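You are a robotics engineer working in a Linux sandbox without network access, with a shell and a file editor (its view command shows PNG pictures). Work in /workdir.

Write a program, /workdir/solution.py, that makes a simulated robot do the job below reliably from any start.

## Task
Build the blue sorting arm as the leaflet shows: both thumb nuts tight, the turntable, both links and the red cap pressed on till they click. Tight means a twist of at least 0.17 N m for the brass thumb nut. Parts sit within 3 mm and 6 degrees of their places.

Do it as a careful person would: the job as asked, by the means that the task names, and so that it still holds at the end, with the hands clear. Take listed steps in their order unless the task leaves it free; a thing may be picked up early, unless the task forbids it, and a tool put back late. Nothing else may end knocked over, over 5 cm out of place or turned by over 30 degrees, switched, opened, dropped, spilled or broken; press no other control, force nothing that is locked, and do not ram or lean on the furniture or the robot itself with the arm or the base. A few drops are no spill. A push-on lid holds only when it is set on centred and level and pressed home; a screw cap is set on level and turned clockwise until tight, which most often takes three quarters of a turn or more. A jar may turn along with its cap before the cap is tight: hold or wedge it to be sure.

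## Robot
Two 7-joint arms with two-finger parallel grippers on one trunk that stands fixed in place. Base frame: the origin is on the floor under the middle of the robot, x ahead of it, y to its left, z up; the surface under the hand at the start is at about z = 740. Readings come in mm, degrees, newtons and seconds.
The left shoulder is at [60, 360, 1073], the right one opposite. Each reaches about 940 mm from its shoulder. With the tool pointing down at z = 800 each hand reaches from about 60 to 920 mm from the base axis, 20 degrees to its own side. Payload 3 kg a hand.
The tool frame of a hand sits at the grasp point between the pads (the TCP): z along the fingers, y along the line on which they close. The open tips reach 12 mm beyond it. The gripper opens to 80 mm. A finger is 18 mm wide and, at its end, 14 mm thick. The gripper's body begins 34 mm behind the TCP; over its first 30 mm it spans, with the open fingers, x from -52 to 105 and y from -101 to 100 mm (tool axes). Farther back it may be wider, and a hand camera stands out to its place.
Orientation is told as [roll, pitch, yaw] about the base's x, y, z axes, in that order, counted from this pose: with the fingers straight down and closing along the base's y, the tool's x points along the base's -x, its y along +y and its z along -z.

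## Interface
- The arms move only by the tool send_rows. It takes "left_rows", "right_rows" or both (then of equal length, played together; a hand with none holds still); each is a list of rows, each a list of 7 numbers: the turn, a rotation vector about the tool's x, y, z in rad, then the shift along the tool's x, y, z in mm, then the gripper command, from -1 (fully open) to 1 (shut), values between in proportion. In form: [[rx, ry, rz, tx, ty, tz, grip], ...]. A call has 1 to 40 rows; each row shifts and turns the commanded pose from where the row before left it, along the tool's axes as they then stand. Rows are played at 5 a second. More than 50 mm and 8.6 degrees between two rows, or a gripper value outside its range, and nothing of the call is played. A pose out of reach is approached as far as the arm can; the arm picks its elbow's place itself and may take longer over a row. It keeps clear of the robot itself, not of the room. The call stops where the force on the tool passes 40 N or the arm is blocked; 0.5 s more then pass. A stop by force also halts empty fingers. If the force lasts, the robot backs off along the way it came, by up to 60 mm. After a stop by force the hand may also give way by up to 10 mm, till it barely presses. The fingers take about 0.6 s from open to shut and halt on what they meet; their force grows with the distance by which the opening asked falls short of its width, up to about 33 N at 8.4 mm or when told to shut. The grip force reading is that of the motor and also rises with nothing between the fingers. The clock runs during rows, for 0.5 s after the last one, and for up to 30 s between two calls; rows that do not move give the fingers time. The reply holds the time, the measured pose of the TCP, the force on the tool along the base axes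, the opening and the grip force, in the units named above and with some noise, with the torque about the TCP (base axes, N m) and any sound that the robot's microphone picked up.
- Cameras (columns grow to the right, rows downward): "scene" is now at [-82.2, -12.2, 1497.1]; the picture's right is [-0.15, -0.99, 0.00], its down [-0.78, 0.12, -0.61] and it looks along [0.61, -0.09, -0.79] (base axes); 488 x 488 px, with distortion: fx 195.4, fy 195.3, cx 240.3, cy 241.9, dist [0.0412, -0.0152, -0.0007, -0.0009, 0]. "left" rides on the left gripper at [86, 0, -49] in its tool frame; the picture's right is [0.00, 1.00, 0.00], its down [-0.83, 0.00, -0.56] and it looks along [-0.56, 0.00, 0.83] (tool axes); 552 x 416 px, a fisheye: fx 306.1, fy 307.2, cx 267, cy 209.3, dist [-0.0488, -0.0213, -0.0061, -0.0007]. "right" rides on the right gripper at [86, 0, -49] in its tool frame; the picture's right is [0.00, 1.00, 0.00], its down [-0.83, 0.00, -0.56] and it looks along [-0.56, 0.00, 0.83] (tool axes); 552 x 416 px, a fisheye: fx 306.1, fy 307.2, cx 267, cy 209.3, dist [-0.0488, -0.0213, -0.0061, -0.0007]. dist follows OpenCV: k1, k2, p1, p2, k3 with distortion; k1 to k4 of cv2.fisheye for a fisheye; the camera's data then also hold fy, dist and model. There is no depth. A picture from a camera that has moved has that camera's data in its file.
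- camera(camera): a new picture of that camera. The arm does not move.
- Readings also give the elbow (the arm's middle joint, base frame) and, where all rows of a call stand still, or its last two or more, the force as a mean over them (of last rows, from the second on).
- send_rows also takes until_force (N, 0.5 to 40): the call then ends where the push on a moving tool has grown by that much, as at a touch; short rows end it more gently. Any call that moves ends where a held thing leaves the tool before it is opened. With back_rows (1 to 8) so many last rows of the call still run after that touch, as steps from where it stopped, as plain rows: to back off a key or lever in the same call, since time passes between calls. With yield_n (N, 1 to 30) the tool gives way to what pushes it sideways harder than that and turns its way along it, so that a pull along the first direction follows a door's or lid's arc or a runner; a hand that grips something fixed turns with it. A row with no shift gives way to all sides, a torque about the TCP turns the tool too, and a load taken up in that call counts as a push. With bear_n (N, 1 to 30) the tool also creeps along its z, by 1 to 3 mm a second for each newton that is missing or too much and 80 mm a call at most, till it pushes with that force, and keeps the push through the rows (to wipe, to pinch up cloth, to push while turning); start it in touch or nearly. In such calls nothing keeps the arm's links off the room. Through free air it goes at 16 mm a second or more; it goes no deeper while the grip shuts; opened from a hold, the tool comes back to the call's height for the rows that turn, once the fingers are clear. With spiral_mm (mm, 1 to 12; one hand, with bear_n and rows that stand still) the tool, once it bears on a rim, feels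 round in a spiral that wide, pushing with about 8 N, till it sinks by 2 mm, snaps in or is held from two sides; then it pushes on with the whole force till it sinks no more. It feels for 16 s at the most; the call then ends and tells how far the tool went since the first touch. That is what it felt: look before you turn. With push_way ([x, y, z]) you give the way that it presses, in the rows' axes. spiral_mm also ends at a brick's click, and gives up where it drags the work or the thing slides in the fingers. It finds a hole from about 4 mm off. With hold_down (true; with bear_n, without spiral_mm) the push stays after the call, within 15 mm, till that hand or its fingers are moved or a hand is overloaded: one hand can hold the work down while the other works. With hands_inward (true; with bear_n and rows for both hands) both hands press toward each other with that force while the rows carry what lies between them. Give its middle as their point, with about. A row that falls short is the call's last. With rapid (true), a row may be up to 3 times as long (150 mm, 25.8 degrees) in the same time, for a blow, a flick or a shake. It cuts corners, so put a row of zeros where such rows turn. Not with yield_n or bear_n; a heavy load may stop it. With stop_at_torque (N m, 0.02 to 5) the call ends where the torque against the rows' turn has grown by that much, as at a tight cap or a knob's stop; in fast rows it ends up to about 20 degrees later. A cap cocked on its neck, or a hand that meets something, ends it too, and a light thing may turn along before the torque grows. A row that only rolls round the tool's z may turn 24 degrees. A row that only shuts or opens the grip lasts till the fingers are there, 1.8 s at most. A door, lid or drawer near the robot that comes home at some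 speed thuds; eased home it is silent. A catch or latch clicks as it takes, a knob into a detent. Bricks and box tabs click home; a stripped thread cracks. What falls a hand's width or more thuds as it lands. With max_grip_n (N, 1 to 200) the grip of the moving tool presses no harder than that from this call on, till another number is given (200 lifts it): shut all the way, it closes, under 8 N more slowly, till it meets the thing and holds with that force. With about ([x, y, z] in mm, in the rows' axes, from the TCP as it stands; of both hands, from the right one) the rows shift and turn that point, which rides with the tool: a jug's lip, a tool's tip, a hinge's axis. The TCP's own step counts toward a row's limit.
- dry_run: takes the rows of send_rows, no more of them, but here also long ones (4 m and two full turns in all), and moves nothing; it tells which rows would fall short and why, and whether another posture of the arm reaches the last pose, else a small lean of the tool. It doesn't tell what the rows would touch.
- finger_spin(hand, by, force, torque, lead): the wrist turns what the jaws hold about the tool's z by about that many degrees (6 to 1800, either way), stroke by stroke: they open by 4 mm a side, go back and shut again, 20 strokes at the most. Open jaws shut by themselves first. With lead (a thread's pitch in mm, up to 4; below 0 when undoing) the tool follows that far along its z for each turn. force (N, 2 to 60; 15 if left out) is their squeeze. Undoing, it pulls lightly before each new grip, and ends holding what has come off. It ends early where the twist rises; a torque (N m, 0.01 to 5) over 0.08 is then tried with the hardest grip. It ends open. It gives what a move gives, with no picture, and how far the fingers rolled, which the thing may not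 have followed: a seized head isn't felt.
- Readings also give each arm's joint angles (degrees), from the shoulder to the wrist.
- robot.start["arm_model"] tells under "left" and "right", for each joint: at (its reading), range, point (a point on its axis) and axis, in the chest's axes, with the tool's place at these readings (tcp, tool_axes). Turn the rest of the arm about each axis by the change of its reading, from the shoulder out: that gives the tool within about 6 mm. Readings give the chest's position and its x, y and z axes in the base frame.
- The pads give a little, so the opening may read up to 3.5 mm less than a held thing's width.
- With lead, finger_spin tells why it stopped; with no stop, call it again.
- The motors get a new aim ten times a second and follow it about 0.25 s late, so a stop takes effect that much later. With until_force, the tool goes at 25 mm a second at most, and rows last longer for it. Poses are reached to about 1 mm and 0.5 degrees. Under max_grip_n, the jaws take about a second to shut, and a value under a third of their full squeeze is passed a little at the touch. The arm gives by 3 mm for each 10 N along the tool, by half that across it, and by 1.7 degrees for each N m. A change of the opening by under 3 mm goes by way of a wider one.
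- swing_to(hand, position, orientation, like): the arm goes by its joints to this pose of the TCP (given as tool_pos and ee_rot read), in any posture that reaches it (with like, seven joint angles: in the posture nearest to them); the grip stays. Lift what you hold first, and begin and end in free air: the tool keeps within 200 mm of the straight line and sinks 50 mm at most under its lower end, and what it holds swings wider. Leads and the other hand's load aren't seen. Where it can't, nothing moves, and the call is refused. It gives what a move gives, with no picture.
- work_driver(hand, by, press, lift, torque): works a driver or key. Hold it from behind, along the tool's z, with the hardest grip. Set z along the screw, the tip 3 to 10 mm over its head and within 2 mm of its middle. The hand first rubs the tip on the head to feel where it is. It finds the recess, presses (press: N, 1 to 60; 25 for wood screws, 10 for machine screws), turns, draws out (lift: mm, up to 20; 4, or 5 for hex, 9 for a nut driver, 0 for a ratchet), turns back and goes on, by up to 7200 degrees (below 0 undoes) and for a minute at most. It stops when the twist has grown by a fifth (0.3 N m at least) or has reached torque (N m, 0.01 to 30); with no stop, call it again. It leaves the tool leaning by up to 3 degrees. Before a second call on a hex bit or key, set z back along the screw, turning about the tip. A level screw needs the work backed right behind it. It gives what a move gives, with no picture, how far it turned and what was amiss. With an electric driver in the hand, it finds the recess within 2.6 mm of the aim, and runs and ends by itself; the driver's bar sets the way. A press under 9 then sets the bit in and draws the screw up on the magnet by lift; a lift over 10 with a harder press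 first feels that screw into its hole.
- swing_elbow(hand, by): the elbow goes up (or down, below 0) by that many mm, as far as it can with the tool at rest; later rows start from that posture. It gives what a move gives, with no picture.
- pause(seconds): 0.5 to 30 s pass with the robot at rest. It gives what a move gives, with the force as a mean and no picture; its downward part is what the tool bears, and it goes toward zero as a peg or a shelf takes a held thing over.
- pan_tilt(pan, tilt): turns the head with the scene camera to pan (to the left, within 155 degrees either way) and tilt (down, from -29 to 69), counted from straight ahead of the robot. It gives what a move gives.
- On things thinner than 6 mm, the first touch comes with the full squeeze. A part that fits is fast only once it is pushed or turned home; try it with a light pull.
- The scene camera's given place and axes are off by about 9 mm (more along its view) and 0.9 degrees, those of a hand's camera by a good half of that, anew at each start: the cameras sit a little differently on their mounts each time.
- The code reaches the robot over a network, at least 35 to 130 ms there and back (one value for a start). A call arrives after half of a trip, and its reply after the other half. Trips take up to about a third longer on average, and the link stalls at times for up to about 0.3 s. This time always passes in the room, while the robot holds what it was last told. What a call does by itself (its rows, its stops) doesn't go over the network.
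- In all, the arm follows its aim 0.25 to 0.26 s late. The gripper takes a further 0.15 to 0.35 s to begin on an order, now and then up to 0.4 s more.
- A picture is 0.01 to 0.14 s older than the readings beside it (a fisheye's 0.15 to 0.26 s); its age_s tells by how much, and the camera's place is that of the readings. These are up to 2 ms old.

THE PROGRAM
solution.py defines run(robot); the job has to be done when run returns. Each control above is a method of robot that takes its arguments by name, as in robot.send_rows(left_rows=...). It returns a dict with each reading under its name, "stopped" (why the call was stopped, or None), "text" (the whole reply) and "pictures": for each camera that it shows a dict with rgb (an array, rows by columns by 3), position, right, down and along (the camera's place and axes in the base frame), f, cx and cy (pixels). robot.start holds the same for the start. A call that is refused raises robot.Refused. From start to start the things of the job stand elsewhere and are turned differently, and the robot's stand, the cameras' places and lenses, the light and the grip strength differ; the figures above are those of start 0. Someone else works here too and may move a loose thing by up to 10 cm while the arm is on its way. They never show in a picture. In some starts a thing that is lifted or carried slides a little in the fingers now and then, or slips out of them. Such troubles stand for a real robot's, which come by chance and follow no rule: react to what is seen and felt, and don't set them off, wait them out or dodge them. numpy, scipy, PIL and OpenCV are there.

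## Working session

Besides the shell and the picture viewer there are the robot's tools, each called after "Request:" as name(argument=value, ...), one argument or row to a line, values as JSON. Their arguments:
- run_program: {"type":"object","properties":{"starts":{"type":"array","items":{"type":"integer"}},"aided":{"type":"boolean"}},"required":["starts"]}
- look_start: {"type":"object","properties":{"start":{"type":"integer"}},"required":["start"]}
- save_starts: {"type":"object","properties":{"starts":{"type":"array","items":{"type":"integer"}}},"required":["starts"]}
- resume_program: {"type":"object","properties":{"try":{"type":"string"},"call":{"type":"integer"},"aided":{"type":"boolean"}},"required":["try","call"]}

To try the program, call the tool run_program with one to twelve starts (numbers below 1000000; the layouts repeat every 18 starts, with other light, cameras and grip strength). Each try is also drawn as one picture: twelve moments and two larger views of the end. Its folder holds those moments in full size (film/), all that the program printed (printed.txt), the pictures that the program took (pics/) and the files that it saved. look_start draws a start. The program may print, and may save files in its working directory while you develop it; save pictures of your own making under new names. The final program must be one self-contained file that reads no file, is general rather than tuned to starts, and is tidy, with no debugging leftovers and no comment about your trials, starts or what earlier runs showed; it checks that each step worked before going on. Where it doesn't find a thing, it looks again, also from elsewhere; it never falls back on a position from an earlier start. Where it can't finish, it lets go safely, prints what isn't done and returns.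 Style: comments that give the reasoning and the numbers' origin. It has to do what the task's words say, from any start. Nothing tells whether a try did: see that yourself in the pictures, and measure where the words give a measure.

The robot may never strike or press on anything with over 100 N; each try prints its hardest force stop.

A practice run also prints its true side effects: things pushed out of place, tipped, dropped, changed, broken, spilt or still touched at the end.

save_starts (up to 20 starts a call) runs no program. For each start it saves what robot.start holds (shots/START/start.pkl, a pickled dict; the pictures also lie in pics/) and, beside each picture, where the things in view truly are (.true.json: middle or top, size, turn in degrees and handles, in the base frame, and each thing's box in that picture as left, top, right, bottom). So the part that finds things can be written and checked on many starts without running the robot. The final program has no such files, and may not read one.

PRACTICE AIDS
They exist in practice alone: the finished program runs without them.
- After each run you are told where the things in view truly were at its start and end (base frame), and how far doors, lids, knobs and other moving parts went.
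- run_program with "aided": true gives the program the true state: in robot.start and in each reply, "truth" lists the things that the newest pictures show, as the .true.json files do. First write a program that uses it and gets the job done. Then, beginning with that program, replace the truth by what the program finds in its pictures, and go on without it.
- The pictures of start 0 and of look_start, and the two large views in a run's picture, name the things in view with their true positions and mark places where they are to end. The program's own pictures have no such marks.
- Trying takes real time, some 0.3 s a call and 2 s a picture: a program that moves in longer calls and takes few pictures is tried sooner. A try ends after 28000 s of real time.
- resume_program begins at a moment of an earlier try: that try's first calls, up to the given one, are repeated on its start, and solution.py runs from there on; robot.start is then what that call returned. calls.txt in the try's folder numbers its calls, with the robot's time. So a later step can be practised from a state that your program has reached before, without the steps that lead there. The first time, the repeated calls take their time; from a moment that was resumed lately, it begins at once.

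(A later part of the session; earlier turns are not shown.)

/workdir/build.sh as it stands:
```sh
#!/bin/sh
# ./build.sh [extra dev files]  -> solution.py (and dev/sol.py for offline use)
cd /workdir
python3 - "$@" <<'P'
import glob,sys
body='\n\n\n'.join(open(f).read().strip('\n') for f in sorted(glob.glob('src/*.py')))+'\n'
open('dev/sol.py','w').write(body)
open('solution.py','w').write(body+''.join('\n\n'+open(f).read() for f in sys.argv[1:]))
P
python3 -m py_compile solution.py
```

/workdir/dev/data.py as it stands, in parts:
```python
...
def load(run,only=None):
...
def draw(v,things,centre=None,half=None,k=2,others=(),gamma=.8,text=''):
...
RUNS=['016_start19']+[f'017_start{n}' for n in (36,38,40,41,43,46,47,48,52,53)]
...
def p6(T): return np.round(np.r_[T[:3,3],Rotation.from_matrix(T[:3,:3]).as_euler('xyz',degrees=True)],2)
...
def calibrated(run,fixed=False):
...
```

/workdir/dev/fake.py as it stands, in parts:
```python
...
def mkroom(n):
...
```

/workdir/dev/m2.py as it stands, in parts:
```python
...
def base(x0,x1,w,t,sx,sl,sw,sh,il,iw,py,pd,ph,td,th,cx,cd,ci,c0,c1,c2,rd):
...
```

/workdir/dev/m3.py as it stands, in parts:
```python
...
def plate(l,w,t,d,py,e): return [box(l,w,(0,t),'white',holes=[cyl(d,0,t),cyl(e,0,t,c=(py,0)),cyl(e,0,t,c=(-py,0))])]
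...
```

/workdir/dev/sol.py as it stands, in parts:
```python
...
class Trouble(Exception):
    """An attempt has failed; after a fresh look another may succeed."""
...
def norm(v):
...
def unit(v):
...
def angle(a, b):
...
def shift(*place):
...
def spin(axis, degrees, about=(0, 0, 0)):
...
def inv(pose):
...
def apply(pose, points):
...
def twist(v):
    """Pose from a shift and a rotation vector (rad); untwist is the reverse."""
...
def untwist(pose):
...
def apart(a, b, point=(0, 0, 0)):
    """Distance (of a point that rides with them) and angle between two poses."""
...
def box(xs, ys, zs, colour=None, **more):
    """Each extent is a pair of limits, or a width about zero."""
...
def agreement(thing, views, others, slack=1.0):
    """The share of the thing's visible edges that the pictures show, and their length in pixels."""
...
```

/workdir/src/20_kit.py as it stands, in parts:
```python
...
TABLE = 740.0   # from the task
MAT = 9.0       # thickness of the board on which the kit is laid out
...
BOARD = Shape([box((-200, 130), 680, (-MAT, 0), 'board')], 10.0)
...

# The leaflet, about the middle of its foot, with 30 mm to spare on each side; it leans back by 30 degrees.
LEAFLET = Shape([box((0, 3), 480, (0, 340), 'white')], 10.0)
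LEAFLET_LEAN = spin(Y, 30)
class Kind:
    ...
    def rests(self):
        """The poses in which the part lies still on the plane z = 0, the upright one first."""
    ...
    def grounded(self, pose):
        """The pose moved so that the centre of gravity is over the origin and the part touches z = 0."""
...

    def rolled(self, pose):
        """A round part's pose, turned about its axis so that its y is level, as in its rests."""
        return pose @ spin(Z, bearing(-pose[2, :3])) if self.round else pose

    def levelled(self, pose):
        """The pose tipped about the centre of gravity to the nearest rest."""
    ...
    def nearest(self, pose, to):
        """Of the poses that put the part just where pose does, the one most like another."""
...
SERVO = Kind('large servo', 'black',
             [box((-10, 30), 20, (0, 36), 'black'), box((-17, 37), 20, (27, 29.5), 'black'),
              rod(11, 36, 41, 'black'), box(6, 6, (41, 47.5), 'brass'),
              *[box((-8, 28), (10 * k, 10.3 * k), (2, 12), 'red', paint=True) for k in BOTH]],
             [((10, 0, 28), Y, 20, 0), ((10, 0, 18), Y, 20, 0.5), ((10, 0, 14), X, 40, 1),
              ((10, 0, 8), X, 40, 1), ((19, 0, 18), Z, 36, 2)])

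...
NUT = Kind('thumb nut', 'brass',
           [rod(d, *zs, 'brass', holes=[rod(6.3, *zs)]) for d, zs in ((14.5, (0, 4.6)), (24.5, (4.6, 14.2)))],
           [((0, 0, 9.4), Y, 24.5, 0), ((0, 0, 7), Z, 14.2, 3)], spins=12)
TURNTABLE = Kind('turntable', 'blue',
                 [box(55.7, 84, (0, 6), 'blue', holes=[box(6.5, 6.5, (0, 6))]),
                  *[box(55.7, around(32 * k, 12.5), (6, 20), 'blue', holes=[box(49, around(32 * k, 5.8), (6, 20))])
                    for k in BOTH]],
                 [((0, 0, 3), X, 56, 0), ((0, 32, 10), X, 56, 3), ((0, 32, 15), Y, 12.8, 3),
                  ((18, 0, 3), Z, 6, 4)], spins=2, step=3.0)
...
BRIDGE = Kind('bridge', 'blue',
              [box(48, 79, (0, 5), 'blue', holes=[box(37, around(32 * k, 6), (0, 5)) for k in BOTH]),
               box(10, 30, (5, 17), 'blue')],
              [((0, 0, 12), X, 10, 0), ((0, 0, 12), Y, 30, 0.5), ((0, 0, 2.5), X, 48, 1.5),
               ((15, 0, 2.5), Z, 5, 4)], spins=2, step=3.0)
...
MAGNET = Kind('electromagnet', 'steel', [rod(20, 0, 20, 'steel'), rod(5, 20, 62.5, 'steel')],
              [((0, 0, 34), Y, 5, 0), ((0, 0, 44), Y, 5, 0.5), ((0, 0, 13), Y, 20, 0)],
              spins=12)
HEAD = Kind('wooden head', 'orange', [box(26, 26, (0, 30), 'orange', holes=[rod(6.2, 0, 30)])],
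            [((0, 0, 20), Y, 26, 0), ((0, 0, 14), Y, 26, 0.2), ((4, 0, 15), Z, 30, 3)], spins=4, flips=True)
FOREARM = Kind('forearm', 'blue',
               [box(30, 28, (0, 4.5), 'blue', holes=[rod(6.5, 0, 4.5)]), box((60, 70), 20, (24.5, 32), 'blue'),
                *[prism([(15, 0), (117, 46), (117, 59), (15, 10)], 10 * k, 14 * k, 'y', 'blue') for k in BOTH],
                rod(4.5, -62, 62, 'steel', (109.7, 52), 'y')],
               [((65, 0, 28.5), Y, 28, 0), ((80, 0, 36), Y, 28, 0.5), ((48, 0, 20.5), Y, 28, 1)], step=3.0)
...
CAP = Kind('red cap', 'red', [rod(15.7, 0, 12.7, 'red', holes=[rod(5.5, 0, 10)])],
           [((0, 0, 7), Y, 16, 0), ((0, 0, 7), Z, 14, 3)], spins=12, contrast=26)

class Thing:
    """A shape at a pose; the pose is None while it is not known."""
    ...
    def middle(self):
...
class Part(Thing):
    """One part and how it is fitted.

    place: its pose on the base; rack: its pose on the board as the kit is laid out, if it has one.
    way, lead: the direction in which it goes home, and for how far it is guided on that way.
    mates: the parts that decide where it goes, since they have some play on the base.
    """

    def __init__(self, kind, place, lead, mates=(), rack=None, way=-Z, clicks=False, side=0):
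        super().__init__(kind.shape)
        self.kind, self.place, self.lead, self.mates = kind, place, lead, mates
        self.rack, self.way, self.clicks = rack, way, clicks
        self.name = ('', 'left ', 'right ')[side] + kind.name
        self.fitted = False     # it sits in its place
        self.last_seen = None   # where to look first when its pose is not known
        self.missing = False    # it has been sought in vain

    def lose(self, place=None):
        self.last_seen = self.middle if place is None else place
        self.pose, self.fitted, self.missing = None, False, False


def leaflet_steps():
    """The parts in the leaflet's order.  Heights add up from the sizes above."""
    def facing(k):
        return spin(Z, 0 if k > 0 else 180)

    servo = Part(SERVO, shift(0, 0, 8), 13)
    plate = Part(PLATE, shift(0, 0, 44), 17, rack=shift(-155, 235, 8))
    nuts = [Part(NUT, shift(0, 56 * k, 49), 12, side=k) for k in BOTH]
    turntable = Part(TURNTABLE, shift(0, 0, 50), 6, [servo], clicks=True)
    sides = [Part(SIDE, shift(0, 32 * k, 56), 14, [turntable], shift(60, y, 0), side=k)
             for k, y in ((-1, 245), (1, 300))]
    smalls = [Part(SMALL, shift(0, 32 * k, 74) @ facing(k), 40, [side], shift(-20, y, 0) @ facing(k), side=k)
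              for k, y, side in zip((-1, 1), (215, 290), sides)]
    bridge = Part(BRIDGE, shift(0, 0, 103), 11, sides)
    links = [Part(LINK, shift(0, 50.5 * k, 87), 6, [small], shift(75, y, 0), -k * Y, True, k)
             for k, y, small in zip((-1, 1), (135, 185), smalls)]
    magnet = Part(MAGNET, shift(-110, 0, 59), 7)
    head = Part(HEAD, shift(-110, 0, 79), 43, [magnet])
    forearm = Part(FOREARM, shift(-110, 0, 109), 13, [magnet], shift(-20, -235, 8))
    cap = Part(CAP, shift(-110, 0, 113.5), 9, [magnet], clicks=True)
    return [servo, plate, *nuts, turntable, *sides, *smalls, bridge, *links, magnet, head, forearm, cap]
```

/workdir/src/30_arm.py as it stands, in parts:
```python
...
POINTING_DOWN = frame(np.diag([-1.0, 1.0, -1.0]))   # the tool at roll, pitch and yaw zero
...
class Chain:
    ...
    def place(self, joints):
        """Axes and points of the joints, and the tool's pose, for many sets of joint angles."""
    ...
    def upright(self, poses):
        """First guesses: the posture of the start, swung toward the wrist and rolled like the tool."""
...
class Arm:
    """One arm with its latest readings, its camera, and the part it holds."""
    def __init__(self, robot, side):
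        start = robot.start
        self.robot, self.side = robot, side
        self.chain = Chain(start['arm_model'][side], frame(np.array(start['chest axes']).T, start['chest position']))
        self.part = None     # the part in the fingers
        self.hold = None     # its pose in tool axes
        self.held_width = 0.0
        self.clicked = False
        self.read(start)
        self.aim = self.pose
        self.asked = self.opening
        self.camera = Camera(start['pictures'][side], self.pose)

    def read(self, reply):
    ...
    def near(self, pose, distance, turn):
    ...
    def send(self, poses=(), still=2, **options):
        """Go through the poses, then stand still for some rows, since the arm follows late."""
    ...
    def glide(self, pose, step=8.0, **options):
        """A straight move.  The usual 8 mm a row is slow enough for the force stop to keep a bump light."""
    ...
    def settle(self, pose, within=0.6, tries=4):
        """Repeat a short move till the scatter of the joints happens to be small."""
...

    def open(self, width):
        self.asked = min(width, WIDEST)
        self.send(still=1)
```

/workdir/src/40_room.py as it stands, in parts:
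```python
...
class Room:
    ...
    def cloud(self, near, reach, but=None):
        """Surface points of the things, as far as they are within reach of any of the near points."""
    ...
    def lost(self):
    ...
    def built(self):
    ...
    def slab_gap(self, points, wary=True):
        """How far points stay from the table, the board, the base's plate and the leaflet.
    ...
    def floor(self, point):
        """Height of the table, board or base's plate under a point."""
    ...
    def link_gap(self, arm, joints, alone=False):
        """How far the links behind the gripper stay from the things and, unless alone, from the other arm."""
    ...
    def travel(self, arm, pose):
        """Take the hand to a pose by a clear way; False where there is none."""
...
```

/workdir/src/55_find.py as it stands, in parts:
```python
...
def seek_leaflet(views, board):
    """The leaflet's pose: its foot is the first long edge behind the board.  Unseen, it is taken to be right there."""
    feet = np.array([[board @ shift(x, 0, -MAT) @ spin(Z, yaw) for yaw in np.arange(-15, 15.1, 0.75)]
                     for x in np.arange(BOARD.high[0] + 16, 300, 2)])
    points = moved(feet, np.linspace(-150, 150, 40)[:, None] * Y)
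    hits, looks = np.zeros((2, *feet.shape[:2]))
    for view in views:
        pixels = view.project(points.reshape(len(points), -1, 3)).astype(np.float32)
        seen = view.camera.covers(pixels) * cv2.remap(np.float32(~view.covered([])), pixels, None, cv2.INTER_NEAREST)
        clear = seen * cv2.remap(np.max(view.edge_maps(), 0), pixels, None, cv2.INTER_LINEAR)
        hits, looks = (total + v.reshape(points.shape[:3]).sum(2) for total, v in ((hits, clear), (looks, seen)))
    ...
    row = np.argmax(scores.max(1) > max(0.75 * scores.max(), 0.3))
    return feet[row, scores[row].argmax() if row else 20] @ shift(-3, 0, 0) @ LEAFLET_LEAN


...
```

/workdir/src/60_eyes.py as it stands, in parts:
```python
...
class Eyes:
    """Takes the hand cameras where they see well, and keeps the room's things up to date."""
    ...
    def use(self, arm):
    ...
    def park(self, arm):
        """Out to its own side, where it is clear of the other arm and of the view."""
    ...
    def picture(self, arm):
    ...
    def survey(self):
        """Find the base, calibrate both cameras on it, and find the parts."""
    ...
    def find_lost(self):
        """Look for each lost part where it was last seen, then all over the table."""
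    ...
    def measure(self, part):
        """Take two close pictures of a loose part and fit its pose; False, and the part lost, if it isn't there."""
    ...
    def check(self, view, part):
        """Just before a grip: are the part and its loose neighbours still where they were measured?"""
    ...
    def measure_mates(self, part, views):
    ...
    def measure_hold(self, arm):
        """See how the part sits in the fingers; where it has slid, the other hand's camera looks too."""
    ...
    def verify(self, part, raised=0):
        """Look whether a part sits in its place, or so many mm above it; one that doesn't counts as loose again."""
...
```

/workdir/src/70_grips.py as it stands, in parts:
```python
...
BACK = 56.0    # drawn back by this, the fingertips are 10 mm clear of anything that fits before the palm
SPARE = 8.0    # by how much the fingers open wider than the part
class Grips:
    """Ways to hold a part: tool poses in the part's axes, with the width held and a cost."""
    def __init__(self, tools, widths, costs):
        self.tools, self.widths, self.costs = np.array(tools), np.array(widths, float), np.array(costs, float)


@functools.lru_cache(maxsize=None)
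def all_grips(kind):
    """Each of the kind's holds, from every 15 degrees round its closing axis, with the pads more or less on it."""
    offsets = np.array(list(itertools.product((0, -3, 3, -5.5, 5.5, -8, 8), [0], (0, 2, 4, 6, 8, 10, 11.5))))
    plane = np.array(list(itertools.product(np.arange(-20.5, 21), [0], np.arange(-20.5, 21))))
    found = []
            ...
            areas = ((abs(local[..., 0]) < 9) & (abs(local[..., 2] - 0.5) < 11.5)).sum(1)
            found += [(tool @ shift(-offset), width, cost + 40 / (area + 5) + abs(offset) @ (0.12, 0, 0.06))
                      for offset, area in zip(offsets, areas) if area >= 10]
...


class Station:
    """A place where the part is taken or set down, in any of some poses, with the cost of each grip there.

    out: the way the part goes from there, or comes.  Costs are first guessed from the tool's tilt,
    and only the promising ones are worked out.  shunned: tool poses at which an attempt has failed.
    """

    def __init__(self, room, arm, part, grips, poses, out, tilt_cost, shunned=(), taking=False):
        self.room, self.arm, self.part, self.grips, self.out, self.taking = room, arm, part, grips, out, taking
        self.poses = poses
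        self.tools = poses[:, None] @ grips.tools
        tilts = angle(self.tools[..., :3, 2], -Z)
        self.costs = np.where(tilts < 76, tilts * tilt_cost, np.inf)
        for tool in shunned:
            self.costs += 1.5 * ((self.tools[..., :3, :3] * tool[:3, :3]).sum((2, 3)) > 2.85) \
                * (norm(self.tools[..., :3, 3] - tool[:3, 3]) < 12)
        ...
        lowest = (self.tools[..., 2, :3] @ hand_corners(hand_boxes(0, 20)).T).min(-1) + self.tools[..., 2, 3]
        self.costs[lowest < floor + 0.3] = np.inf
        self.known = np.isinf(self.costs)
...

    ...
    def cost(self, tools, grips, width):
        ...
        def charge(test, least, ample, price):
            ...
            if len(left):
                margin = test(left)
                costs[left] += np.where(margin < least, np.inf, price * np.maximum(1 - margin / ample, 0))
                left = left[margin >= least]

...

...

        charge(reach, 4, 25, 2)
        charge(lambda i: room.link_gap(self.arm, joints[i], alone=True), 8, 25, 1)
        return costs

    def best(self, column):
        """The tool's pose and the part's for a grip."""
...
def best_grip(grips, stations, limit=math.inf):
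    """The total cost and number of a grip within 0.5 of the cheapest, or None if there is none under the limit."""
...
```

```bash
cd /workdir && python3 - <<'P'
p='src/70_grips.py'; s=open(p).read()
s=s.replace('''    and only the promising ones are worked out.  shunned: tool poses at which an attempt has failed.
    """

    def __init__(self, room, arm, part, grips, poses, out, tilt_cost, shunned=(), taking=False):
        self.room, self.arm, self.part, self.grips, self.out, self.taking = room, arm, part, grips, out, taking
        self.poses = poses
        self.tools = poses[:, None] @ grips.tools
        tilts = angle(self.tools[..., :3, 2], -Z)
        self.costs = np.where(tilts < 76, tilts * tilt_cost, np.inf)
        for tool in shunned:
''','''    and only the promising ones are worked out.  A grip that is already taken is judged less strictly.
    """

    def __init__(self, room, arm, part, grips, poses, out, taking=False):
        self.room, self.arm, self.part, self.grips, self.out, self.taking = room, arm, part, grips, out, taking
        self.poses, self.slack = poses, 2.0 * (arm.part is part)
        self.tools = poses[:, None] @ grips.tools
        tilts = angle(self.tools[..., :3, 2], -Z)
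        self.costs = np.where(tilts < 76 + 5 * self.slack, tilts / (40 if taking else 20), np.inf)
        for tool in arm.shunned:
''')
s=s.replace("self.costs[lowest < floor + 0.3] = np.inf","self.costs[lowest < floor + 0.3 - self.slack] = np.inf")
s=s.replace('''                margin = test(left)
''','''                margin = test(left) + self.slack
''')
s=s.replace('''        charge(lambda i: room.link_gap(self.arm, joints[i], alone=True), 8, 25, 1)
        return costs
''','''        charge(lambda i: room.link_gap(self.arm, joints[i], alone=True), 8, 25, 1)
        return costs + 0.6 * ((joints[:, 6] - chain.middle[6]) / chain.span[6]) ** 2
''')
s=s.replace('''        self.tools, self.widths, self.costs = np.array(tools), np.array(widths, float), np.array(costs, float)
''','''        self.tools, self.widths, self.costs = np.array(tools), np.array(widths, float), np.array(costs, float)

    def facing_down(self, poses):
        """Those that can come from above when the part is in one of the poses."""
        kept = (poses[:, 2, :3] @ self.tools[:, :3, 2].T < -0.24).any(0)
        return Grips(self.tools[kept], self.widths[kept], self.costs[kept])
''')
open(p,'w').write(s)
p='src/30_arm.py'; s=open(p).read()
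s=s.replace('''        self.held_width = 0.0
''','''        self.held_width = 0.0
        self.shunned = []    # tool poses at which an attempt has failed
''')
s=s.replace('''    def open(self, width):''','''    def bear(self, way, force, **options):
        """Creep along a direction till the tool pushes with that force."""
        self.send(still=4, bear_n=force, push_way=(way @ self.aim[:3, :3]).tolist(), **options)

    def open(self, width):''')
open(p,'w').write(s)
p='src/20_kit.py'; s=open(p).read()
s=s.replace('''    mates: the parts that decide where it goes, since they have some play on the base.
    """

    def __init__(self, kind, place, lead, mates=(), rack=None, way=-Z, clicks=False, side=0):''','''    mates: the parts that decide where it goes, since they have some play on the base.
    thread: how much of the way it has to be screwed.
    """

    def __init__(self, kind, place, lead, mates=(), rack=None, way=-Z, clicks=False, side=0, thread=0):''')
s=s.replace("self.rack, self.way, self.clicks = rack, way, clicks","self.rack, self.way, self.clicks, self.thread = rack, way, clicks, thread")
s=s.replace("Part(NUT, shift(0, 56 * k, 49), 12, side=k)","Part(NUT, shift(0, 56 * k, 49), 12, side=k, thread=6)")
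open(p,'w').write(s)
P
cat > src/75_plan.py <<'P'
# --------------------------------------------------------------------------------------------
# Planning a carry
# --------------------------------------------------------------------------------------------

HOVER = 26.0   # room under a carried part when it is looked at, enough for one that has slid in the fingers


class Berth:
    """Where a part is to be put: its poses there, the way in, and for how far it is guided."""

    def __init__(self, poses, way=-Z, lead=0, cost=0, final=False):
        self.poses, self.way, self.lead, self.cost, self.final = np.array(poses), way, lead, cost, final

    def station(self, room, arm, part, grips):
        return Station(room, arm, part, grips, self.poses, -self.way * (self.lead + HOVER))


class Planner:
    def __init__(self, room):
        self.room = room

    def home(self, part):
        goal = self.room.goal(part, part.thread)
        return Berth(goal @ part.kind.alike, goal[:3, :3] @ part.place[:3, :3].T @ part.way,
                     part.lead - part.thread, final=True)

    def spots(self, part):
        """Free places on the board: roomy ones first, then near ones."""
        room, radius = self.room, part.shape.radius
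        grid = np.array(list(itertools.product(np.arange(BOARD.low[0], BOARD.high[0], 10),
                                               np.arange(BOARD.low[1], BOARD.high[1], 10), [0])))
        grid = grid[(abs(grid - BOARD.middle) < (BOARD.high - BOARD.low) / 2 - 0.7 * radius - 8)[:, :2].all(1)]
        grid = apply(room.board.pose, grid)
        grid = grid[room.slab_gap(grid + 4 * Z, False) > 3]
        points = room.cloud(grid, 200, part)
        free = cKDTree(points[points[:, 2] > TABLE + MAT + 1, :2]).query(grid[:, :2])[0] - radius
        worth = np.where(free > 10, np.minimum(free, 80) - 0.06 * norm(grid - part.middle), -np.inf)
        for _ in range(3):
            if np.isfinite(worth.max()):
                spot = grid[worth.argmax()]
                worth[norm(grid - spot) < 90] = -np.inf
                yield spot

    def stopovers(self, part, steepest):
        """Places to set a part down with its axis at most so far from upright.

        The hand can't tilt far near the table, so a part may be let go leaning, as long as it falls back.
        """
        kind = part.kind
        if part.rack is not None:
            yield Berth(self.room.board.pose @ part.rack @ kind.alike, lead=20, cost=1)
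        yaws = np.array([spin(Z, yaw) for yaw in range(0, 360, 45)])
        for i, spot in enumerate(self.spots(part)):
            for rest in kind.rests:
                if kind.steepness(rest) <= steepest:
                    corners, height = apply(rest, kind.shape.corners), apply(rest, kind.centre)[2]
                    leans = [(X, 0)]
                    for toward in (X, -X, Y, -Y):
                        tipping = math.degrees(math.atan((corners[corners[:, 2] < 0.5] @ toward).max() / height))
                        leans += [(np.cross(Z, toward), lean) for lean in (8, 16, 24) if lean < 0.7 * tipping]
                    for axis, lean in leans:
                        yield Berth(shift(spot) @ yaws @ kind.grounded(spin(axis, lean) @ rest),
                                    cost=0.3 * i + lean / 8 + kind.steepness(rest) / 20)

    def carry(self, part, berths, limit=math.inf):
        """The cheapest (arm, tool pose, part's pose as that grip takes it, width, berth), or None."""
        room, plan, poses = self.room, None, part.pose @ part.kind.alike
        grips = all_grips(part.kind).facing_down(poses)
        berths = sorted(berths, key=lambda berth: berth.cost)
        for arm in sorted(room.arms, key=lambda arm: norm(part.middle - arm.chain.shoulder)):
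            taking = Station(room, arm, part, grips, poses, (HOVER + 20) * Z, taking=True)
            for berth in berths:
                if berth.cost + (grips.costs + taking.costs.min(0)).min() < limit:
                    found = best_grip(grips, [taking, berth.station(room, arm, part, grips)], limit - berth.cost)
                    if found:
                        limit = found[0] + berth.cost - 0.3
                        plan = arm, *taking.best(found[1]), grips.widths[found[1]], berth
        return plan

    def next_carry(self, part):
        """Straight home if a fair grip allows it; else to a place where it stands more upright, or more freely."""
        steepness = part.kind.steepness(part.pose)
        return (self.carry(part, [self.home(part)], 9) or self.carry(part, self.stopovers(part, steepness - 35))
                or self.carry(part, [self.home(part)]) or self.carry(part, self.stopovers(part, steepness + 10)))

    def held(self, arm, berths):
        """The cheapest (berth, part's pose there) for the part in the fingers, or None."""
        grips, plan, limit = Grips([inv(arm.hold)], [round(arm.held_width + 0.5)], [0]), None, math.inf
        for berth in berths:
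            station = berth.station(self.room, arm, arm.part, grips)
            if found := best_grip(grips, [station], limit - berth.cost):
                limit, plan = found[0] + berth.cost, (berth, station.best(0)[1])
        return plan
P
cat > src/80_job.py <<'P'
# --------------------------------------------------------------------------------------------
# The job
# --------------------------------------------------------------------------------------------

TIGHT = 0.25   # N m: half as much again as the 0.17 that the task asks for
PITCH = 1.0    # the nuts go down by 1 mm a turn


class Job:
    def __init__(self, robot):
        self.room = Room([Arm(robot, side) for side in ('left', 'right')])
        self.eyes, self.planner = Eyes(self.room), Planner(self.room)

    def go(self, arm, pose):
        self.eyes.use(arm)
        if not self.room.travel(arm, pose):
            raise Trouble(f'the {arm.side} hand has no clear way there')

    def reach_for(self, arm, part, tool, width):
        """Bring the open fingers round a part, looking once more on the way."""
        arm.shunned.append(tool)
        arm.asked = width + SPARE
        self.go(arm, tool @ shift(-BACK * Z))
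        try:
            self.eyes.check(self.eyes.picture(arm), part)
        except Trouble:
            arm.shunned.pop()
            raise
        arm.glide(tool @ shift(-4 * Z), 5, until_force=4)
        if not arm.stopped:
            arm.settle(tool @ shift(-4 * Z), 1.0)
            arm.glide(tool, 2, until_force=4)
        if not arm.near(tool, 3, 3):
            arm.glide(arm.aim @ shift(-BACK * Z))
            raise Trouble('the fingers met something on their way to it')
        arm.shunned.pop()

    def take(self, arm, part, tool, pose, width):
        self.reach_for(arm, part, tool, width)
        arm.open(0)
        arm.send(still=2)
        # By the task, the opening may read up to 3.5 mm less than the width held.
        if not max(width - 4, 2) < arm.opening < width + 2:
            arm.shunned.append(tool)
            self.let_go(arm, width)
            raise Trouble(f'the fingers did not close on its {width:.0f} mm')
        # The pads have centred and squared it; the hand's miss remains along them.
        miss = untwist(inv(arm.pose) @ tool) * (1, 0, 1, 0, 1, 0)
        arm.part, arm.hold, arm.held_width = part, twist(miss) @ inv(tool) @ pose, arm.opening
        part.fitted = False
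        arm.glide(shift((HOVER + 20) * Z) @ arm.aim, 5, until_force=12)
        if arm.stopped:
            arm.send(still=3)
            arm.shunned.append(tool)
            self.let_go(arm, width)
            raise Trouble('it is caught on something')

    def let_go(self, arm, width):
        if arm.part:
            arm.part.pose, arm.part = arm.pose @ arm.hold, None
        arm.open(width + SPARE)
        arm.send(still=1)
        arm.glide(arm.aim @ shift(-BACK * Z))

    def bring(self, arm, berths):
        """Carry the held part to just before a berth and look at it there; returns the berth and its pose in it."""
        for _ in range(3):
            plan = self.planner.held(arm, berths)
            if not plan:
                break
            berth, pose = plan
            hover = shift(-berth.way * (berth.lead + HOVER)) @ pose @ inv(arm.hold)
            self.go(arm, hover)
            view = self.eyes.measure_hold(arm)
            if np.less(apart(arm.pose @ arm.hold, hover @ inv(hover) @ shift(-berth.way * (berth.lead + HOVER)) @ pose), (5, 5)).all():
                if berth.final:
                    self.eyes.measure_mates(arm.part, self.eyes.build_views + [view])
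                return berth, pose
        raise Trouble('the hand can not bring it there as it is held')

    def seat(self, arm, entry, home):
        """Feel the held part along the way between two of its poses; True once it is within 2 mm of the end."""
        entry, home = (pose @ inv(arm.hold) for pose in (entry, home))
        way = unit(home[:3, 3] - entry[:3, 3])

        def short():
            return (home[:3, 3] - arm.pose[:3, 3]) @ way

        arm.clicked = False
        arm.glide(entry, 5, until_force=4)
        if not arm.stopped:
            arm.settle(entry)
        for _ in range(4):
            arm.glide(shift(way * (short() + 2)) @ arm.aim, 2, until_force=3)
            before = short()
            if arm.clicked or before < 1.5:
                break
            # A plain push first: a spiral drags the work about when the part is already in its slot.
            arm.bear(way, 6)
            if short() > max(before - 1.5, 2) and not arm.clicked:
                arm.bear(way, 6, spiral_mm=3)
            if short() > before - 1.5 or short() < 1.5:
                break
        if arm.part.clicks and short() < 5:
            for force in (8, 13):
                if not arm.clicked:
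                    arm.bear(way, force)
        return arm.clicked or short() < 2

    def put(self, arm, berths):
        """Put the held part in a berth and let go; True if that was its final place."""
        part, room = arm.part, self.room
        for _ in range(3):
            berth, pose = self.bring(arm, berths)
            entry = shift(-berth.way * (berth.lead + 3)) @ pose
            if berth.final:
                entry, pose = (part.kind.nearest(room.goal(part, back), pose) for back in (part.lead + 3, part.thread))
            if self.seat(arm, entry, pose) and (arm.clicked or not (berth.final and part.clicks)):
                self.let_go(arm, arm.held_width + 0.5)
                return berth.final
            arm.glide(shift(entry[:3, 3] - berth.way * HOVER - (arm.aim @ arm.hold)[:3, 3]) @ arm.aim, 4)
        raise Trouble('it does not go in')

    def tighten(self, nut):
        """Screw a nut down from straight above, with the fingertips 2 mm short of its underside."""
        room = self.room
        grips = Grips([shift(0, 0, 14.2) @ POINTING_DOWN], [24.5], [0])
        nut.pose = shift(0, 0, nut.pose[2, 3] - room.goal(nut)[2, 3]) @ room.goal(nut)
        stations = [Station(room, arm, nut, grips, nut.pose @ NUT.alike, HOVER * Z) for arm in room.arms]
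        found = [(best[0] - 0.5 * (s.arm is self.eyes.active), s) for s in stations if (best := best_grip(grips, [s]))]
        if not found:
            raise Trouble('no hand reaches it from straight above')
        station = min(found, key=lambda f: f[0])[1]
        arm = station.arm
        self.reach_for(arm, nut, station.best(0)[0], 24.5)
        arm.settle(station.best(0)[0])
        # Fingers that roll without taking the nut along must not run down onto the clamp plate.
        lowest = room.goal(nut)[2, 3] + 12.5
        while (turns := (arm.pose[2, 3] - lowest) / PITCH) > 0.3:
            arm.read(arm.robot.finger_spin(hand=arm.side, by=min(360 * turns, 1080), torque=TIGHT, lead=PITCH))
            arm.aim, arm.asked = arm.pose, arm.opening
            if arm.stopped:
                break
        tight = 'torque asked for' in arm.stopped
        arm.glide(arm.aim @ shift(-BACK * Z))
        if not tight:
            raise Trouble('it did not come tight')

    def attempt(self, part):
        """One carry of the part, to its place or to a stopover."""
        eyes, planner = self.eyes, self.planner
        for arm in self.room.arms:
            if arm.part:
                self.put(arm, list(planner.stopovers(arm.part, 180)))
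        part.missing = False
        eyes.find_lost()
        if part.pose is None or not eyes.measure(part):
            raise Trouble('it is not to be seen')
        if not (part.thread and self.on_stud(part)):
            plan = planner.next_carry(part)
            if not plan:
                raise Trouble('there is no grip on it')
            arm, tool, pose, width, berth = plan
            self.take(arm, part, tool, pose, width)
            if not self.put(arm, [berth]):
                return
            if not eyes.verify(part, part.thread):
                raise Trouble('it does not sit in its place')
        if part.thread:
            part.fitted = False
            self.tighten(part)
            if not eyes.verify(part):
                raise Trouble('it is tight, but not down on the clamp plate')

    def on_stud(self, nut):
        off = apply(inv(self.room.goal(nut)), nut.pose[:3, 3])
        return norm(off[:2]) < 2.5 and off[2] < nut.thread + 2.5 and nut.kind.steepness(nut.pose) < 15

    def build(self, part):
        for _ in range(8):
            try:
                self.attempt(part)
            except Trouble as trouble:
                print(f'{part.name}: {trouble}')
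            if part.fitted:
                for arm in self.room.arms:
                    arm.shunned.clear()
                return True
        return False

    def finish(self):
        """Set down what is still held, and take both hands clear."""
        for arm in self.room.arms:
            try:
                if arm.part:
                    self.put(arm, list(self.planner.stopovers(arm.part, 180)))
                self.eyes.park(arm)
            except Trouble as trouble:
                print(f'while clearing up: {trouble}')


def run(robot):
    job = Job(robot)
    try:
        job.eyes.survey()
        for part in job.room.parts:
            if not job.build(part):
                break
    except Trouble as trouble:
        print(trouble)
    job.finish()
    left = [part.name for part in job.room.parts if not part.fitted]
    print('Not done: ' + ', '.join(left) if left else 'The sorting arm is built.')
P
python3 - <<'P'
p='/workdir/src/20_kit.py'; s=open(p).read()
s=s.replace('''    def rolled(self, pose):''','''    def steepness(self, pose):
        """By how many degrees the part's axis is off upright."""
        return angle(self.alike[:, :3, 2] @ pose[:3, :3].T, Z).min()

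    def rolled(self, pose):''')
open(p,'w').write(s)
p='/workdir/src/80_job.py'; s=open(p).read()
s=s.replace('''            hover = shift(-berth.way * (berth.lead + HOVER)) @ pose @ inv(arm.hold)
            self.go(arm, hover)
            view = self.eyes.measure_hold(arm)
            if np.less(apart(arm.pose @ arm.hold, hover @ inv(hover) @ shift(-berth.way * (berth.lead + HOVER)) @ pose), (5, 5)).all():
''','''            hover = shift(-berth.way * (berth.lead + HOVER)) @ pose
            self.go(arm, hover @ inv(arm.hold))
            view = self.eyes.measure_hold(arm)
            if np.less(apart(arm.pose @ arm.hold, hover), (5, 5)).all():
''')
open(p,'w').write(s)
P
./build.sh && cd dev && cat > p1.py <<'P'
"""plan every part of every layout from the true poses"""
from fake import *
import sys,time,glob
KIND={'large servo':SERVO,'blue bridge':BRIDGE,'round electromagnet':MAGNET,'wooden magnet head':HEAD,'blue forearm':FOREARM,'brass thumb nut':NUT,'blue turntable':TURNTABLE,'red end cap':CAP}
def truth(n):
    T={}
    for f in glob.glob(f'/workdir/shots/{n}/pics/*.true.json'):
        d=json.load(open(f))
        for t in (d['things'] if isinstance(d,dict) else d): T[(t['name'],tuple(np.round(np.array(t['centre'])/6)))]=t
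    return list(T.values())
def setup(n):
    room=mkroom(n); B=room.base.pose
    for p in room.parts:
        if p.rack is not None: p.pose=B@p.rack
    done=set()
    for t in truth(n):
        k=KIND.get(t['name'])
        if not k: continue
        ps=[p for p in room.parts if p.kind is k and id(p) not in done]
        if not ps or (k is NUT and any(id(p) in done and p.kind is k and norm(p.middle-t['centre'])<8 for p in room.parts)): continue
        p=ps[0]; done.add(id(p))
        if k is FOREARM and t['tilt']==0: continue
        yaw=t['yaw'] if 'yaw' in t else t['turn']
        if k is FOREARM: pose=spin(Z,yaw+90)@k.rests[0]
        else:
            pose=spin(Z,yaw+90)
            if t['tilt']>80: pose=pose@spin(X,t['tilt'])
            elif t['tilt']:
                l=apply(inv(B),t['centre'])-BOARD.middle; out=np.array([np.sign(l[0]),0,0]) if abs(l[0])-165>abs(l[1])-340 else np.array([0,np.sign(l[1]),0])
                pose=spin(np.cross(Z,out),t['tilt'])@pose
        p.pose=shift(t['centre']-apply(pose,k.shape.middle))@pose
        if t['tilt'] in (0,180) or t['tilt']>80 or k is FOREARM: p.pose=shift(0,0,room.floor(p.middle)-p.bottom)@p.pose
        p.pose=k.rolled(p.pose)
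    return room
if __name__=='__main__':
  for n in map(int,sys.argv[1:]):
    room=setup(n); pl=Planner(room); print('layout',n,[p.name for p in room.lost()])
    for p in room.parts:
        for hop in range(3):
            t0=time.time(); plan=pl.next_carry(p)
            if not plan: print('  ',p.name,'NO PLAN',round(time.time()-t0,1)); break
            arm,tool_,pose,w,berth=plan; g=inv(pose)@tool_
            arm.part,arm.hold,arm.held_width=p,inv(g),w-.5; h=pl.held(arm,[berth]); arm.part=None
            print(f'   {p.name:17s}{arm.side:5s} w{w:.0f} tcp',np.round(g[:3,3],1),'tilt %d->%d'%(angle(tool_[:3,2],-Z),angle((h[1]@g)[:3,2],-Z)),'' if berth.final else f'STOPOVER {np.round(h[1][:3,3])} steep {p.kind.steepness(h[1]):.0f}',f't={time.time()-t0:.1f}')
            if berth.final: break
            p.pose=p.kind.levelled(h[1]); p.pose=shift(0,0,749-p.bottom)@p.pose
        p.pose=room.goal(p); p.fitted=True
P
python3 -c "
import json;d=json.load(open('/workdir/shots/0/pics/000_scene.true.json'));print(str(d)[:420])"; python3 p1.py 1
```

```text
{'time_s': 0.0, 'things': [{'name': 'large servo', 'centre': [349.0, -84.0, 764.0], 'size': [20.0, 54.0, 48.0], 'yaw': -28.0, 'tilt': 0, 'foot_top_z': [740.0, 787.0], 'box': [233, 260, 245, 270]}, {'name': 'white clamp plate', 'centre': [415.0, 140.0, 759.0], 'size': [136.0, 36.0, 5.0], 'yaw': -90.0, 'tilt': 0, 'foot_top_z': [757.0, 762.0], 'box': [171, 253, 202, 264]}, {'name': 'blue side plate', 'centre': [630.0, 2
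layout 1 []
   large servo      right w20 tcp [10.  0. 32.] tilt 0->0  t=0.4
   clamp plate      left  w36 tcp [ 0.  0. 14.] tilt 0->0  t=1.0
   left thumb nut   left  w24 tcp [-0.   0.  15.4] tilt 0->0  t=0.5
   right thumb nut  left  w24 tcp [-0.   0.  15.4] tilt 0->0  t=0.5
   turntable        right w56 tcp [ 0. 32. 14.] tilt 0->0  t=0.3
   right side plate left  w48 tcp [ 0.  0. 42.] tilt 0->0  t=0.2
   left side plate  left  w48 tcp [ 0.  0. 38.] tilt 0->0  t=0.1
   right small servoleft  w13 tcp [  0.  -19.5  20. ] tilt 0->0  t=0.3
   left small servo left  w13 tcp [  0.  -19.5  20. ] tilt 0->0  t=0.1
   bridge           right w10 tcp [ 0.  0. 20.] tilt 0->0  t=0.3
   right link       left  w6 tcp [-0.  0. 56.] tilt 0->0  t=0.6
   left link        left  w6 tcp [-0.  0. 56.] tilt 0->0  t=0.4
   electromagnet    left  w5 tcp [-0.  0. 36.] tilt 0->0  t=1.7
   wooden head      right w26 tcp [ 0.  0. 20.] tilt 0->0  t=0.5
   forearm          right w28 tcp [65.   0.  34.5] tilt 0->0  t=0.2
   red cap          left  w16 tcp [-0.  0. 17.] tilt 0->0  t=0.7
```

```bash
cd /workdir && sed -i 's/abs(offset) @ (0.12, 0, 0.06)/abs(offset) @ (0.22, 0, 0.07)/' src/70_grips.py && ./build.sh && cd dev && (python3 p1.py 0 2 3 4 5 6 7 8 > ../v/o1.txt 2>&1 & python3 p1.py 9 10 11 12 13 14 15 16 17 > ../v/o2.txt 2>&1; wait); cat ../v/o1.txt ../v/o2.txt | grep -v "tilt 0->0" | grep -v "^$" | cut -c1-130; grep -h "turntable\|small" ../v/o1.txt ../v/o2.txt | cut -c1-58 | cut -c12- | sort | uniq -c | sort -rn | head -12
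```

```text
layout 0 []
   large servo      left  w20 tcp [ 8.4  0.  33.8] tilt 15->15  t=0.9
   right thumb nut  left  w24 tcp [ 2.1 -0.  17.1] tilt 15->15  t=0.6
   forearm          right w28 tcp [62.4  0.  38.2] tilt 9->15  t=0.3
   red cap          right w16 tcp [ 3.  -0.  18.1] tilt 15->15  t=1.0
layout 2 []
   wooden head      right w26 tcp [-0.  0. 20.] tilt 19->0  t=0.5
layout 3 []
   left thumb nut   left  w24 tcp [ 2.1 -0.  17.1] tilt 15->15  t=0.4
   wooden head      left  w26 tcp [ 3.9 -0.  21. ] tilt 15->74  t=0.7
layout 4 []
   right thumb nut  right w24 tcp [-2.6  0.  19.1] tilt 41->15  t=0.6
   bridge           right w10 tcp [-0.  0. 20.] tilt 11->0  t=0.1
   forearm          right w28 tcp [80.  -0.  47.5] tilt 24->0  t=0.2
layout 5 []
layout 6 []
   forearm          right w28 tcp [60.   0.  37.2] tilt 5->30  t=0.2
   red cap          left  w16 tcp [ 0.1 -0.  18.9] tilt 15->15  t=1.0
layout 7 []
   large servo      left  w40 tcp [10.  14.  12.8] tilt 29->44 STOPOVER [453. 194. 752.] steep 16 t=2.8
   left thumb nut   right w24 tcp [-0.   0.  20.9] tilt 24->0  t=1.5
   right thumb nut  right w24 tcp [ 4.4 -0.  16.3] tilt 15->74  t=0.8
layout 8 []
   red cap          right w16 tcp [-3.   0.  18.1] tilt 15->15  t=0.9
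layout 9 []
   right thumb nut  right w24 tcp [-0.  -0.  17.4] tilt 53->0  t=1.0
   right side plate left  w48 tcp [-0.   1.6 43.8] tilt 15->15  t=0.8
   right small servoleft  w13 tcp [  0.  -20.8  23.7] tilt 15->15  t=1.4
   right link       right w6 tcp [ 0.  0. 60.] tilt 15->15  t=8.1
   red cap          right w16 tcp [ 8.3 -0.  16.7] tilt 15->15  t=1.4
layout 10 []
   left thumb nut   right w24 tcp [-0.   0.  20.9] tilt 20->0  t=0.8
   wooden head      right w26 tcp [-0.  0. 22.] tilt 26->0  t=0.6
   red cap          right w16 tcp [-6.   0.  -3.3] tilt 44->21 STOPOVER [ 556. -169.  761.] steep 114 t=1.0
   red cap          left  w16 tcp [10.3 -0.  12.9] tilt 15->74  t=0.7
layout 11 []
   large servo      left  w20 tcp [10.  0. 32.] tilt 16->0  t=0.3
layout 12 []
   right thumb nut  right w24 tcp [-0.   0.  20.9] tilt 20->0  t=1.4
   bridge           right w10 tcp [ 0.  0. 20.] tilt 10->0  t=0.2
layout 13 []
   large servo      left  w20 tcp [10.  0. 32.] tilt 15->0  t=0.3
layout 14 []
   left thumb nut NO PLAN 1.2
   right link       left  w6 tcp [ 0.  0. 60.] tilt 15->15  t=2.0
   forearm          right w28 tcp [40.4  0.  27.7] tilt 5->30  t=0.3
layout 15 []
   left thumb nut   right w24 tcp [-0.   0.  17.4] tilt 50->0  t=0.7
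   bridge           left  w10 tcp [ 0.  -3.  23.1] tilt 12->15  t=0.7
layout 16 []
   left thumb nut   left  w24 tcp [-0.  -0.  17.4] tilt 47->0  t=0.5
   red cap NO PLAN 1.8
layout 17 []
   right thumb nut  right w24 tcp [ 2.1 -0.  17.1] tilt 15->15  t=0.2
   turntable        left  w56 tcp [ 0. 32. 18.] tilt 16->0  t=0.3
   bridge           right w10 tcp [ 0.  -5.7 22. ] tilt 29->29  t=0.5
     16 ll servo left  w13 tcp [  0. -17.  24.] tilt 0-
     15 all servoleft  w13 tcp [  0. -17.  24.] tilt 0-
      4 e        right w56 tcp [ 0.  0. 13.] tilt 0->0 
      3 e        right w56 tcp [-0.  0. 13.] tilt 0->0 
      2 e        left  w56 tcp [ 0.  0. 13.] tilt 0->0 
      1 ll servo left  w37 tcp [ 0.   2.5 22. ] tilt 0-
      1 e        right w56 tcp [ 0. 32. 14.] tilt 0->0 
      1 e        right w56 tcp [ 0.  32.  21.5] tilt 0-
      1 e        right w56 tcp [ 0.   0.  14.5] tilt 0-
      1 e        left  w56 tcp [-0.  0. 13.] tilt 0->0 
      1 e        left  w56 tcp [-0.   0.  14.5] tilt 0-
      1 e        left  w56 tcp [ 0. 32. 18.] tilt 16->0
```

```bash
cd /workdir/dev && tail -5 ../v/o1.txt | cut -c1-150; grep -n "layout 5" -A4 ../v/o1.txt | cut -c1-120; cat > p2.py <<'P'
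from p1 import *
for n,name in ((14,'left thumb nut'),(16,'red cap'),(5,'large servo')):
    room=setup(n); p=[p for p in room.parts if p.name==name][0]; print(n,np.round(p.pose,2), np.round(p.middle), [ (q.name,np.round(q.middle).tolist()) for q in room.parts if q is not p and norm(q.middle-p.middle)<130])
    poses=p.pose@p.kind.alike; g=all_grips(p.kind).facing_down(poses)
    for arm in room.arms:
        s=Station(room,arm,p,g,poses,46*Z,True); print(arm.side,np.isfinite(s.costs).sum(),best_grip(g,[s]))
print([np.round(r,2) for r in CAP.rests])
P
python3 p2.py
```

```text
   left link        left  w6 tcp [ 0.  0. 60.] tilt 0->0  t=0.2
   electromagnet    right w5 tcp [-0. -0. 36.] tilt 0->0  t=1.0
   wooden head      left  w26 tcp [-0. -0. 28.] tilt 0->0  t=0.5
   forearm          right w28 tcp [65.   0.  34.5] tilt 0->0  t=0.2
   red cap          right w16 tcp [-3.   0.  18.1] tilt 15->15  t=0.9
69:layout 5 []
70-   large servo      right w40 tcp [10.  4. 14.] tilt 0->0 STOPOVER [580. 214. 759.] steep 90 t=5.3
71-   large servo      left  w40 tcp [10.  4. 14.] tilt 0->0 STOPOVER [569. 202. 759.] steep 90 t=3.2
72-   large servo      left  w40 tcp [10.  4. 14.] tilt 0->0 STOPOVER [569. 202. 759.] steep 90 t=2.8
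73-   clamp plate      left  w36 tcp [ 0.  0. 14.] tilt 0->0  t=1.0
14 [[-8.20e-01 -5.70e-01  0.00e+00  8.78e+02]
 [ 5.70e-01 -8.20e-01  0.00e+00  2.01e+02]
 [ 0.00e+00  0.00e+00  1.00e+00  7.40e+02]
 [ 0.00e+00  0.00e+00  0.00e+00  1.00e+00]] [878. 201. 747.] [('right side plate', [780.0, 200.0, 778.0]), ('left side plate', [780.0, 255.0, 778.0]), ('left link', [795.0, 140.0, 791.0])]
left 3192 None
right 3192 None
16 [[ 0.0000e+00  1.0000e+00  9.0000e-02  3.5645e+02]
 [-5.0000e-02  9.0000e-02 -9.9000e-01  1.4832e+02]
 [-1.0000e+00  0.0000e+00  5.0000e-02  7.4784e+02]
 [ 0.0000e+00  0.0000e+00  0.0000e+00  1.0000e+00]] [357. 142. 748.] [('clamp plate', [415.0, 240.0, 760.0]), ('electromagnet', [355.0, 16.0, 771.0])]
left 452 None
right 452 None
5 [[ 7.0000e-02 -0.0000e+00  1.0000e+00  4.0761e+02]
 [ 1.0000e+00  0.0000e+00 -7.0000e-02  1.6968e+02]
 [ 0.0000e+00  1.0000e+00  0.0000e+00  7.5000e+02]
 [ 0.0000e+00  0.0000e+00  0.0000e+00  1.0000e+00]] [432. 178. 750.] []
left 864 (np.float64(1.9598650236407038), np.int64(492))
right 864 (np.float64(1.5212895379930136), np.int64(541))
[array([[ 1.,  0., -0.,  0.],
       [ 0.,  1.,  0., -0.],
       [ 0.,  0.,  1.,  0.],
       [ 0.,  0.,  0.,  1.]]), array([[ 0.  ,  0.  ,  1.  , -6.35],
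       [ 0.  ,  1.  ,  0.  , -0.  ],
       [-1.  ,  0.  ,  0.  ,  7.85],
       [ 0.  ,  0.  ,  0.  ,  1.  ]]), array([[-1. ,  0. ,  0. , -0. ],
       [ 0. ,  1. ,  0. , -0. ],
       [-0. ,  0. , -1. , 12.7],
       [ 0. ,  0. ,  0. ,  1. ]])]
```

```bash
cd /workdir && python3 - <<'P'
p='src/20_kit.py'; s=open(p).read()
s=s.replace("((0, 0, 7), Z, 14, 3)], spins=12, contrast=26)","((0, 0, 6.5), Z, 13.4, 3)], spins=12, contrast=26)")
s=s.replace("""              ((10, 0, 8), X, 40, 1), ((19, 0, 18), Z, 36, 2)])""","""              ((10, 0, 28.2), X, 54, 1), ((19, 0, 18), Z, 36, 2)])""")
s=s.replace("box((0, 3), 480, (0, 340), 'white')","box((0, 3), 424, (0, 340), 'white')")
s=s.replace("# The leaflet, about the middle of its foot, with 30 mm to spare on each side; it leans back by 30 degrees.","# The leaflet, about the middle of its foot; it leans back by 30 degrees.")
open(p,'w').write(s)
p='src/55_find.py'; s=open(p).read()
s=s.replace('''    return feet[row, scores[row].argmax() if row else 20] @ shift(-3, 0, 0) @ LEAFLET_LEAN
''','''    foot = feet[row, scores[row].argmax() if row else 20]
    trials = [Thing(LEAFLET, foot @ shift(0, y, 0) @ LEAFLET_LEAN) for y in range(-60, 61, 3)]
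    return shift(-2 * foot[:3, 0]) @ max(trials, key=lambda trial: agreement(trial, views, [], 2.0)[0]).pose
''')
open(p,'w').write(s)
p='src/75_plan.py'; s=open(p).read()
s=s.replace('''                        yield Berth(shift(spot) @ yaws @ kind.grounded(spin(axis, lean) @ rest),
                                    cost=0.3 * i + lean / 8 + kind.steepness(rest) / 20)
''','''                        poses = shift(spot) @ yaws @ kind.grounded(spin(axis, lean) @ rest)
                        cost = 0.3 * i + lean / 8 + kind.steepness(rest) / 20
                        # The next grip comes from the part's top, which had best not point away from the robot.
                        yield Berth(poses[poses[:, 0, 2] < 0.3], cost=cost)
''')
open(p,'w').write(s)
P
./build.sh; cd dev; cat > l2.py <<'P'
from data import *
ims=[]
for run in RUNS:
    V,base,B=calibrated(run); vs=[v for v in V if v.tag in('first','over')]
    p=seek_leaflet(vs,base.pose); print(run[-2:],p6(inv(B)@p),round(agreement(Thing(LEAFLET,p),vs,[],2.)[0],2))
    if len(ims)<6: ims+=[draw(vs[-1],[Thing(LEAFLET,p)],k=.75)]
grid(ims,'../v/a.png',3)
P
python3 l2.py; python3 p1.py 5 7 16 10 | grep -v "tilt 0->0  "
```

```text
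19 [183.56  -5.35  -9.69  -0.04  29.99  -4.5 ] 0.82
36 [201.71  -2.58  -9.37   0.04  30.01  -6.74] 0.81
38 [177.34  -8.77  -9.44   0.03  30.02  -3.72] 0.74
40 [167.98 -29.67  -8.95   0.02  29.97   0.06] 0.7
41 [163.69 -11.36  -9.53  -0.11  30.06  -0.67] 0.83
43 [189.49  -2.53  -9.62   0.02  30.04  -5.19] 0.85
46 [174.55 -17.69  -9.19   0.03  30.02   1.54] 0.77
47 [164.11  -5.63  -9.63  -0.03  29.93   0.76] 0.75
48 [173.95 -35.22  -9.43   0.04  29.95   3.15] 0.71
52 [175.89  -3.36  -9.46  -0.03  30.05   1.4 ] 0.76
53 [165.49 -27.16  -9.47   0.01  30.03  -0.81] 0.71
layout 5 []
   large servo      right w54 tcp [10.   5.8 29.8] tilt 15->59 STOPOVER [585. 185. 752.] steep 16 t=1.5
layout 7 []
   large servo      left  w54 tcp [10.   8.1 36.3] tilt 44->37 STOPOVER [440. 208. 750.] steep 8 t=0.9
   left thumb nut   right w24 tcp [-0.   0.  20.9] tilt 24->0  t=1.2
   right thumb nut  right w24 tcp [-11.5   0.    6.4] tilt 0->0 STOPOVER [430. -87. 761.] steep 90 t=2.8
   right thumb nut  right w24 tcp [ 4.4 -0.  16.3] tilt 15->74  t=0.5
layout 16 []
   left thumb nut   left  w24 tcp [-0.  -0.  17.4] tilt 47->0  t=0.3
   red cap          right w13 tcp [-11.5   0.    6.5] tilt 30->0 STOPOVER [536. 175. 757.] steep 90 t=3.0
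   red cap          left  w16 tcp [ 8.2 -0.  14.9] tilt 15->74  t=0.8
layout 10 []
   left thumb nut   right w24 tcp [-0.   0.  20.9] tilt 20->0  t=0.7
   wooden head      right w26 tcp [-0.  0. 22.] tilt 26->0  t=0.3
   red cap          right w16 tcp [-5.5  0.  -1. ] tilt 0->0 STOPOVER [ 560. -165.  762.] steep 180 t=1.6
   red cap          right w16 tcp [-6.   0.  -3.3] tilt 44->21 STOPOVER [ 560. -171.  761.] steep 114 t=0.9
   red cap          left  w16 tcp [ 8.2 -0.  14.9] tilt 15->74  t=0.6
```

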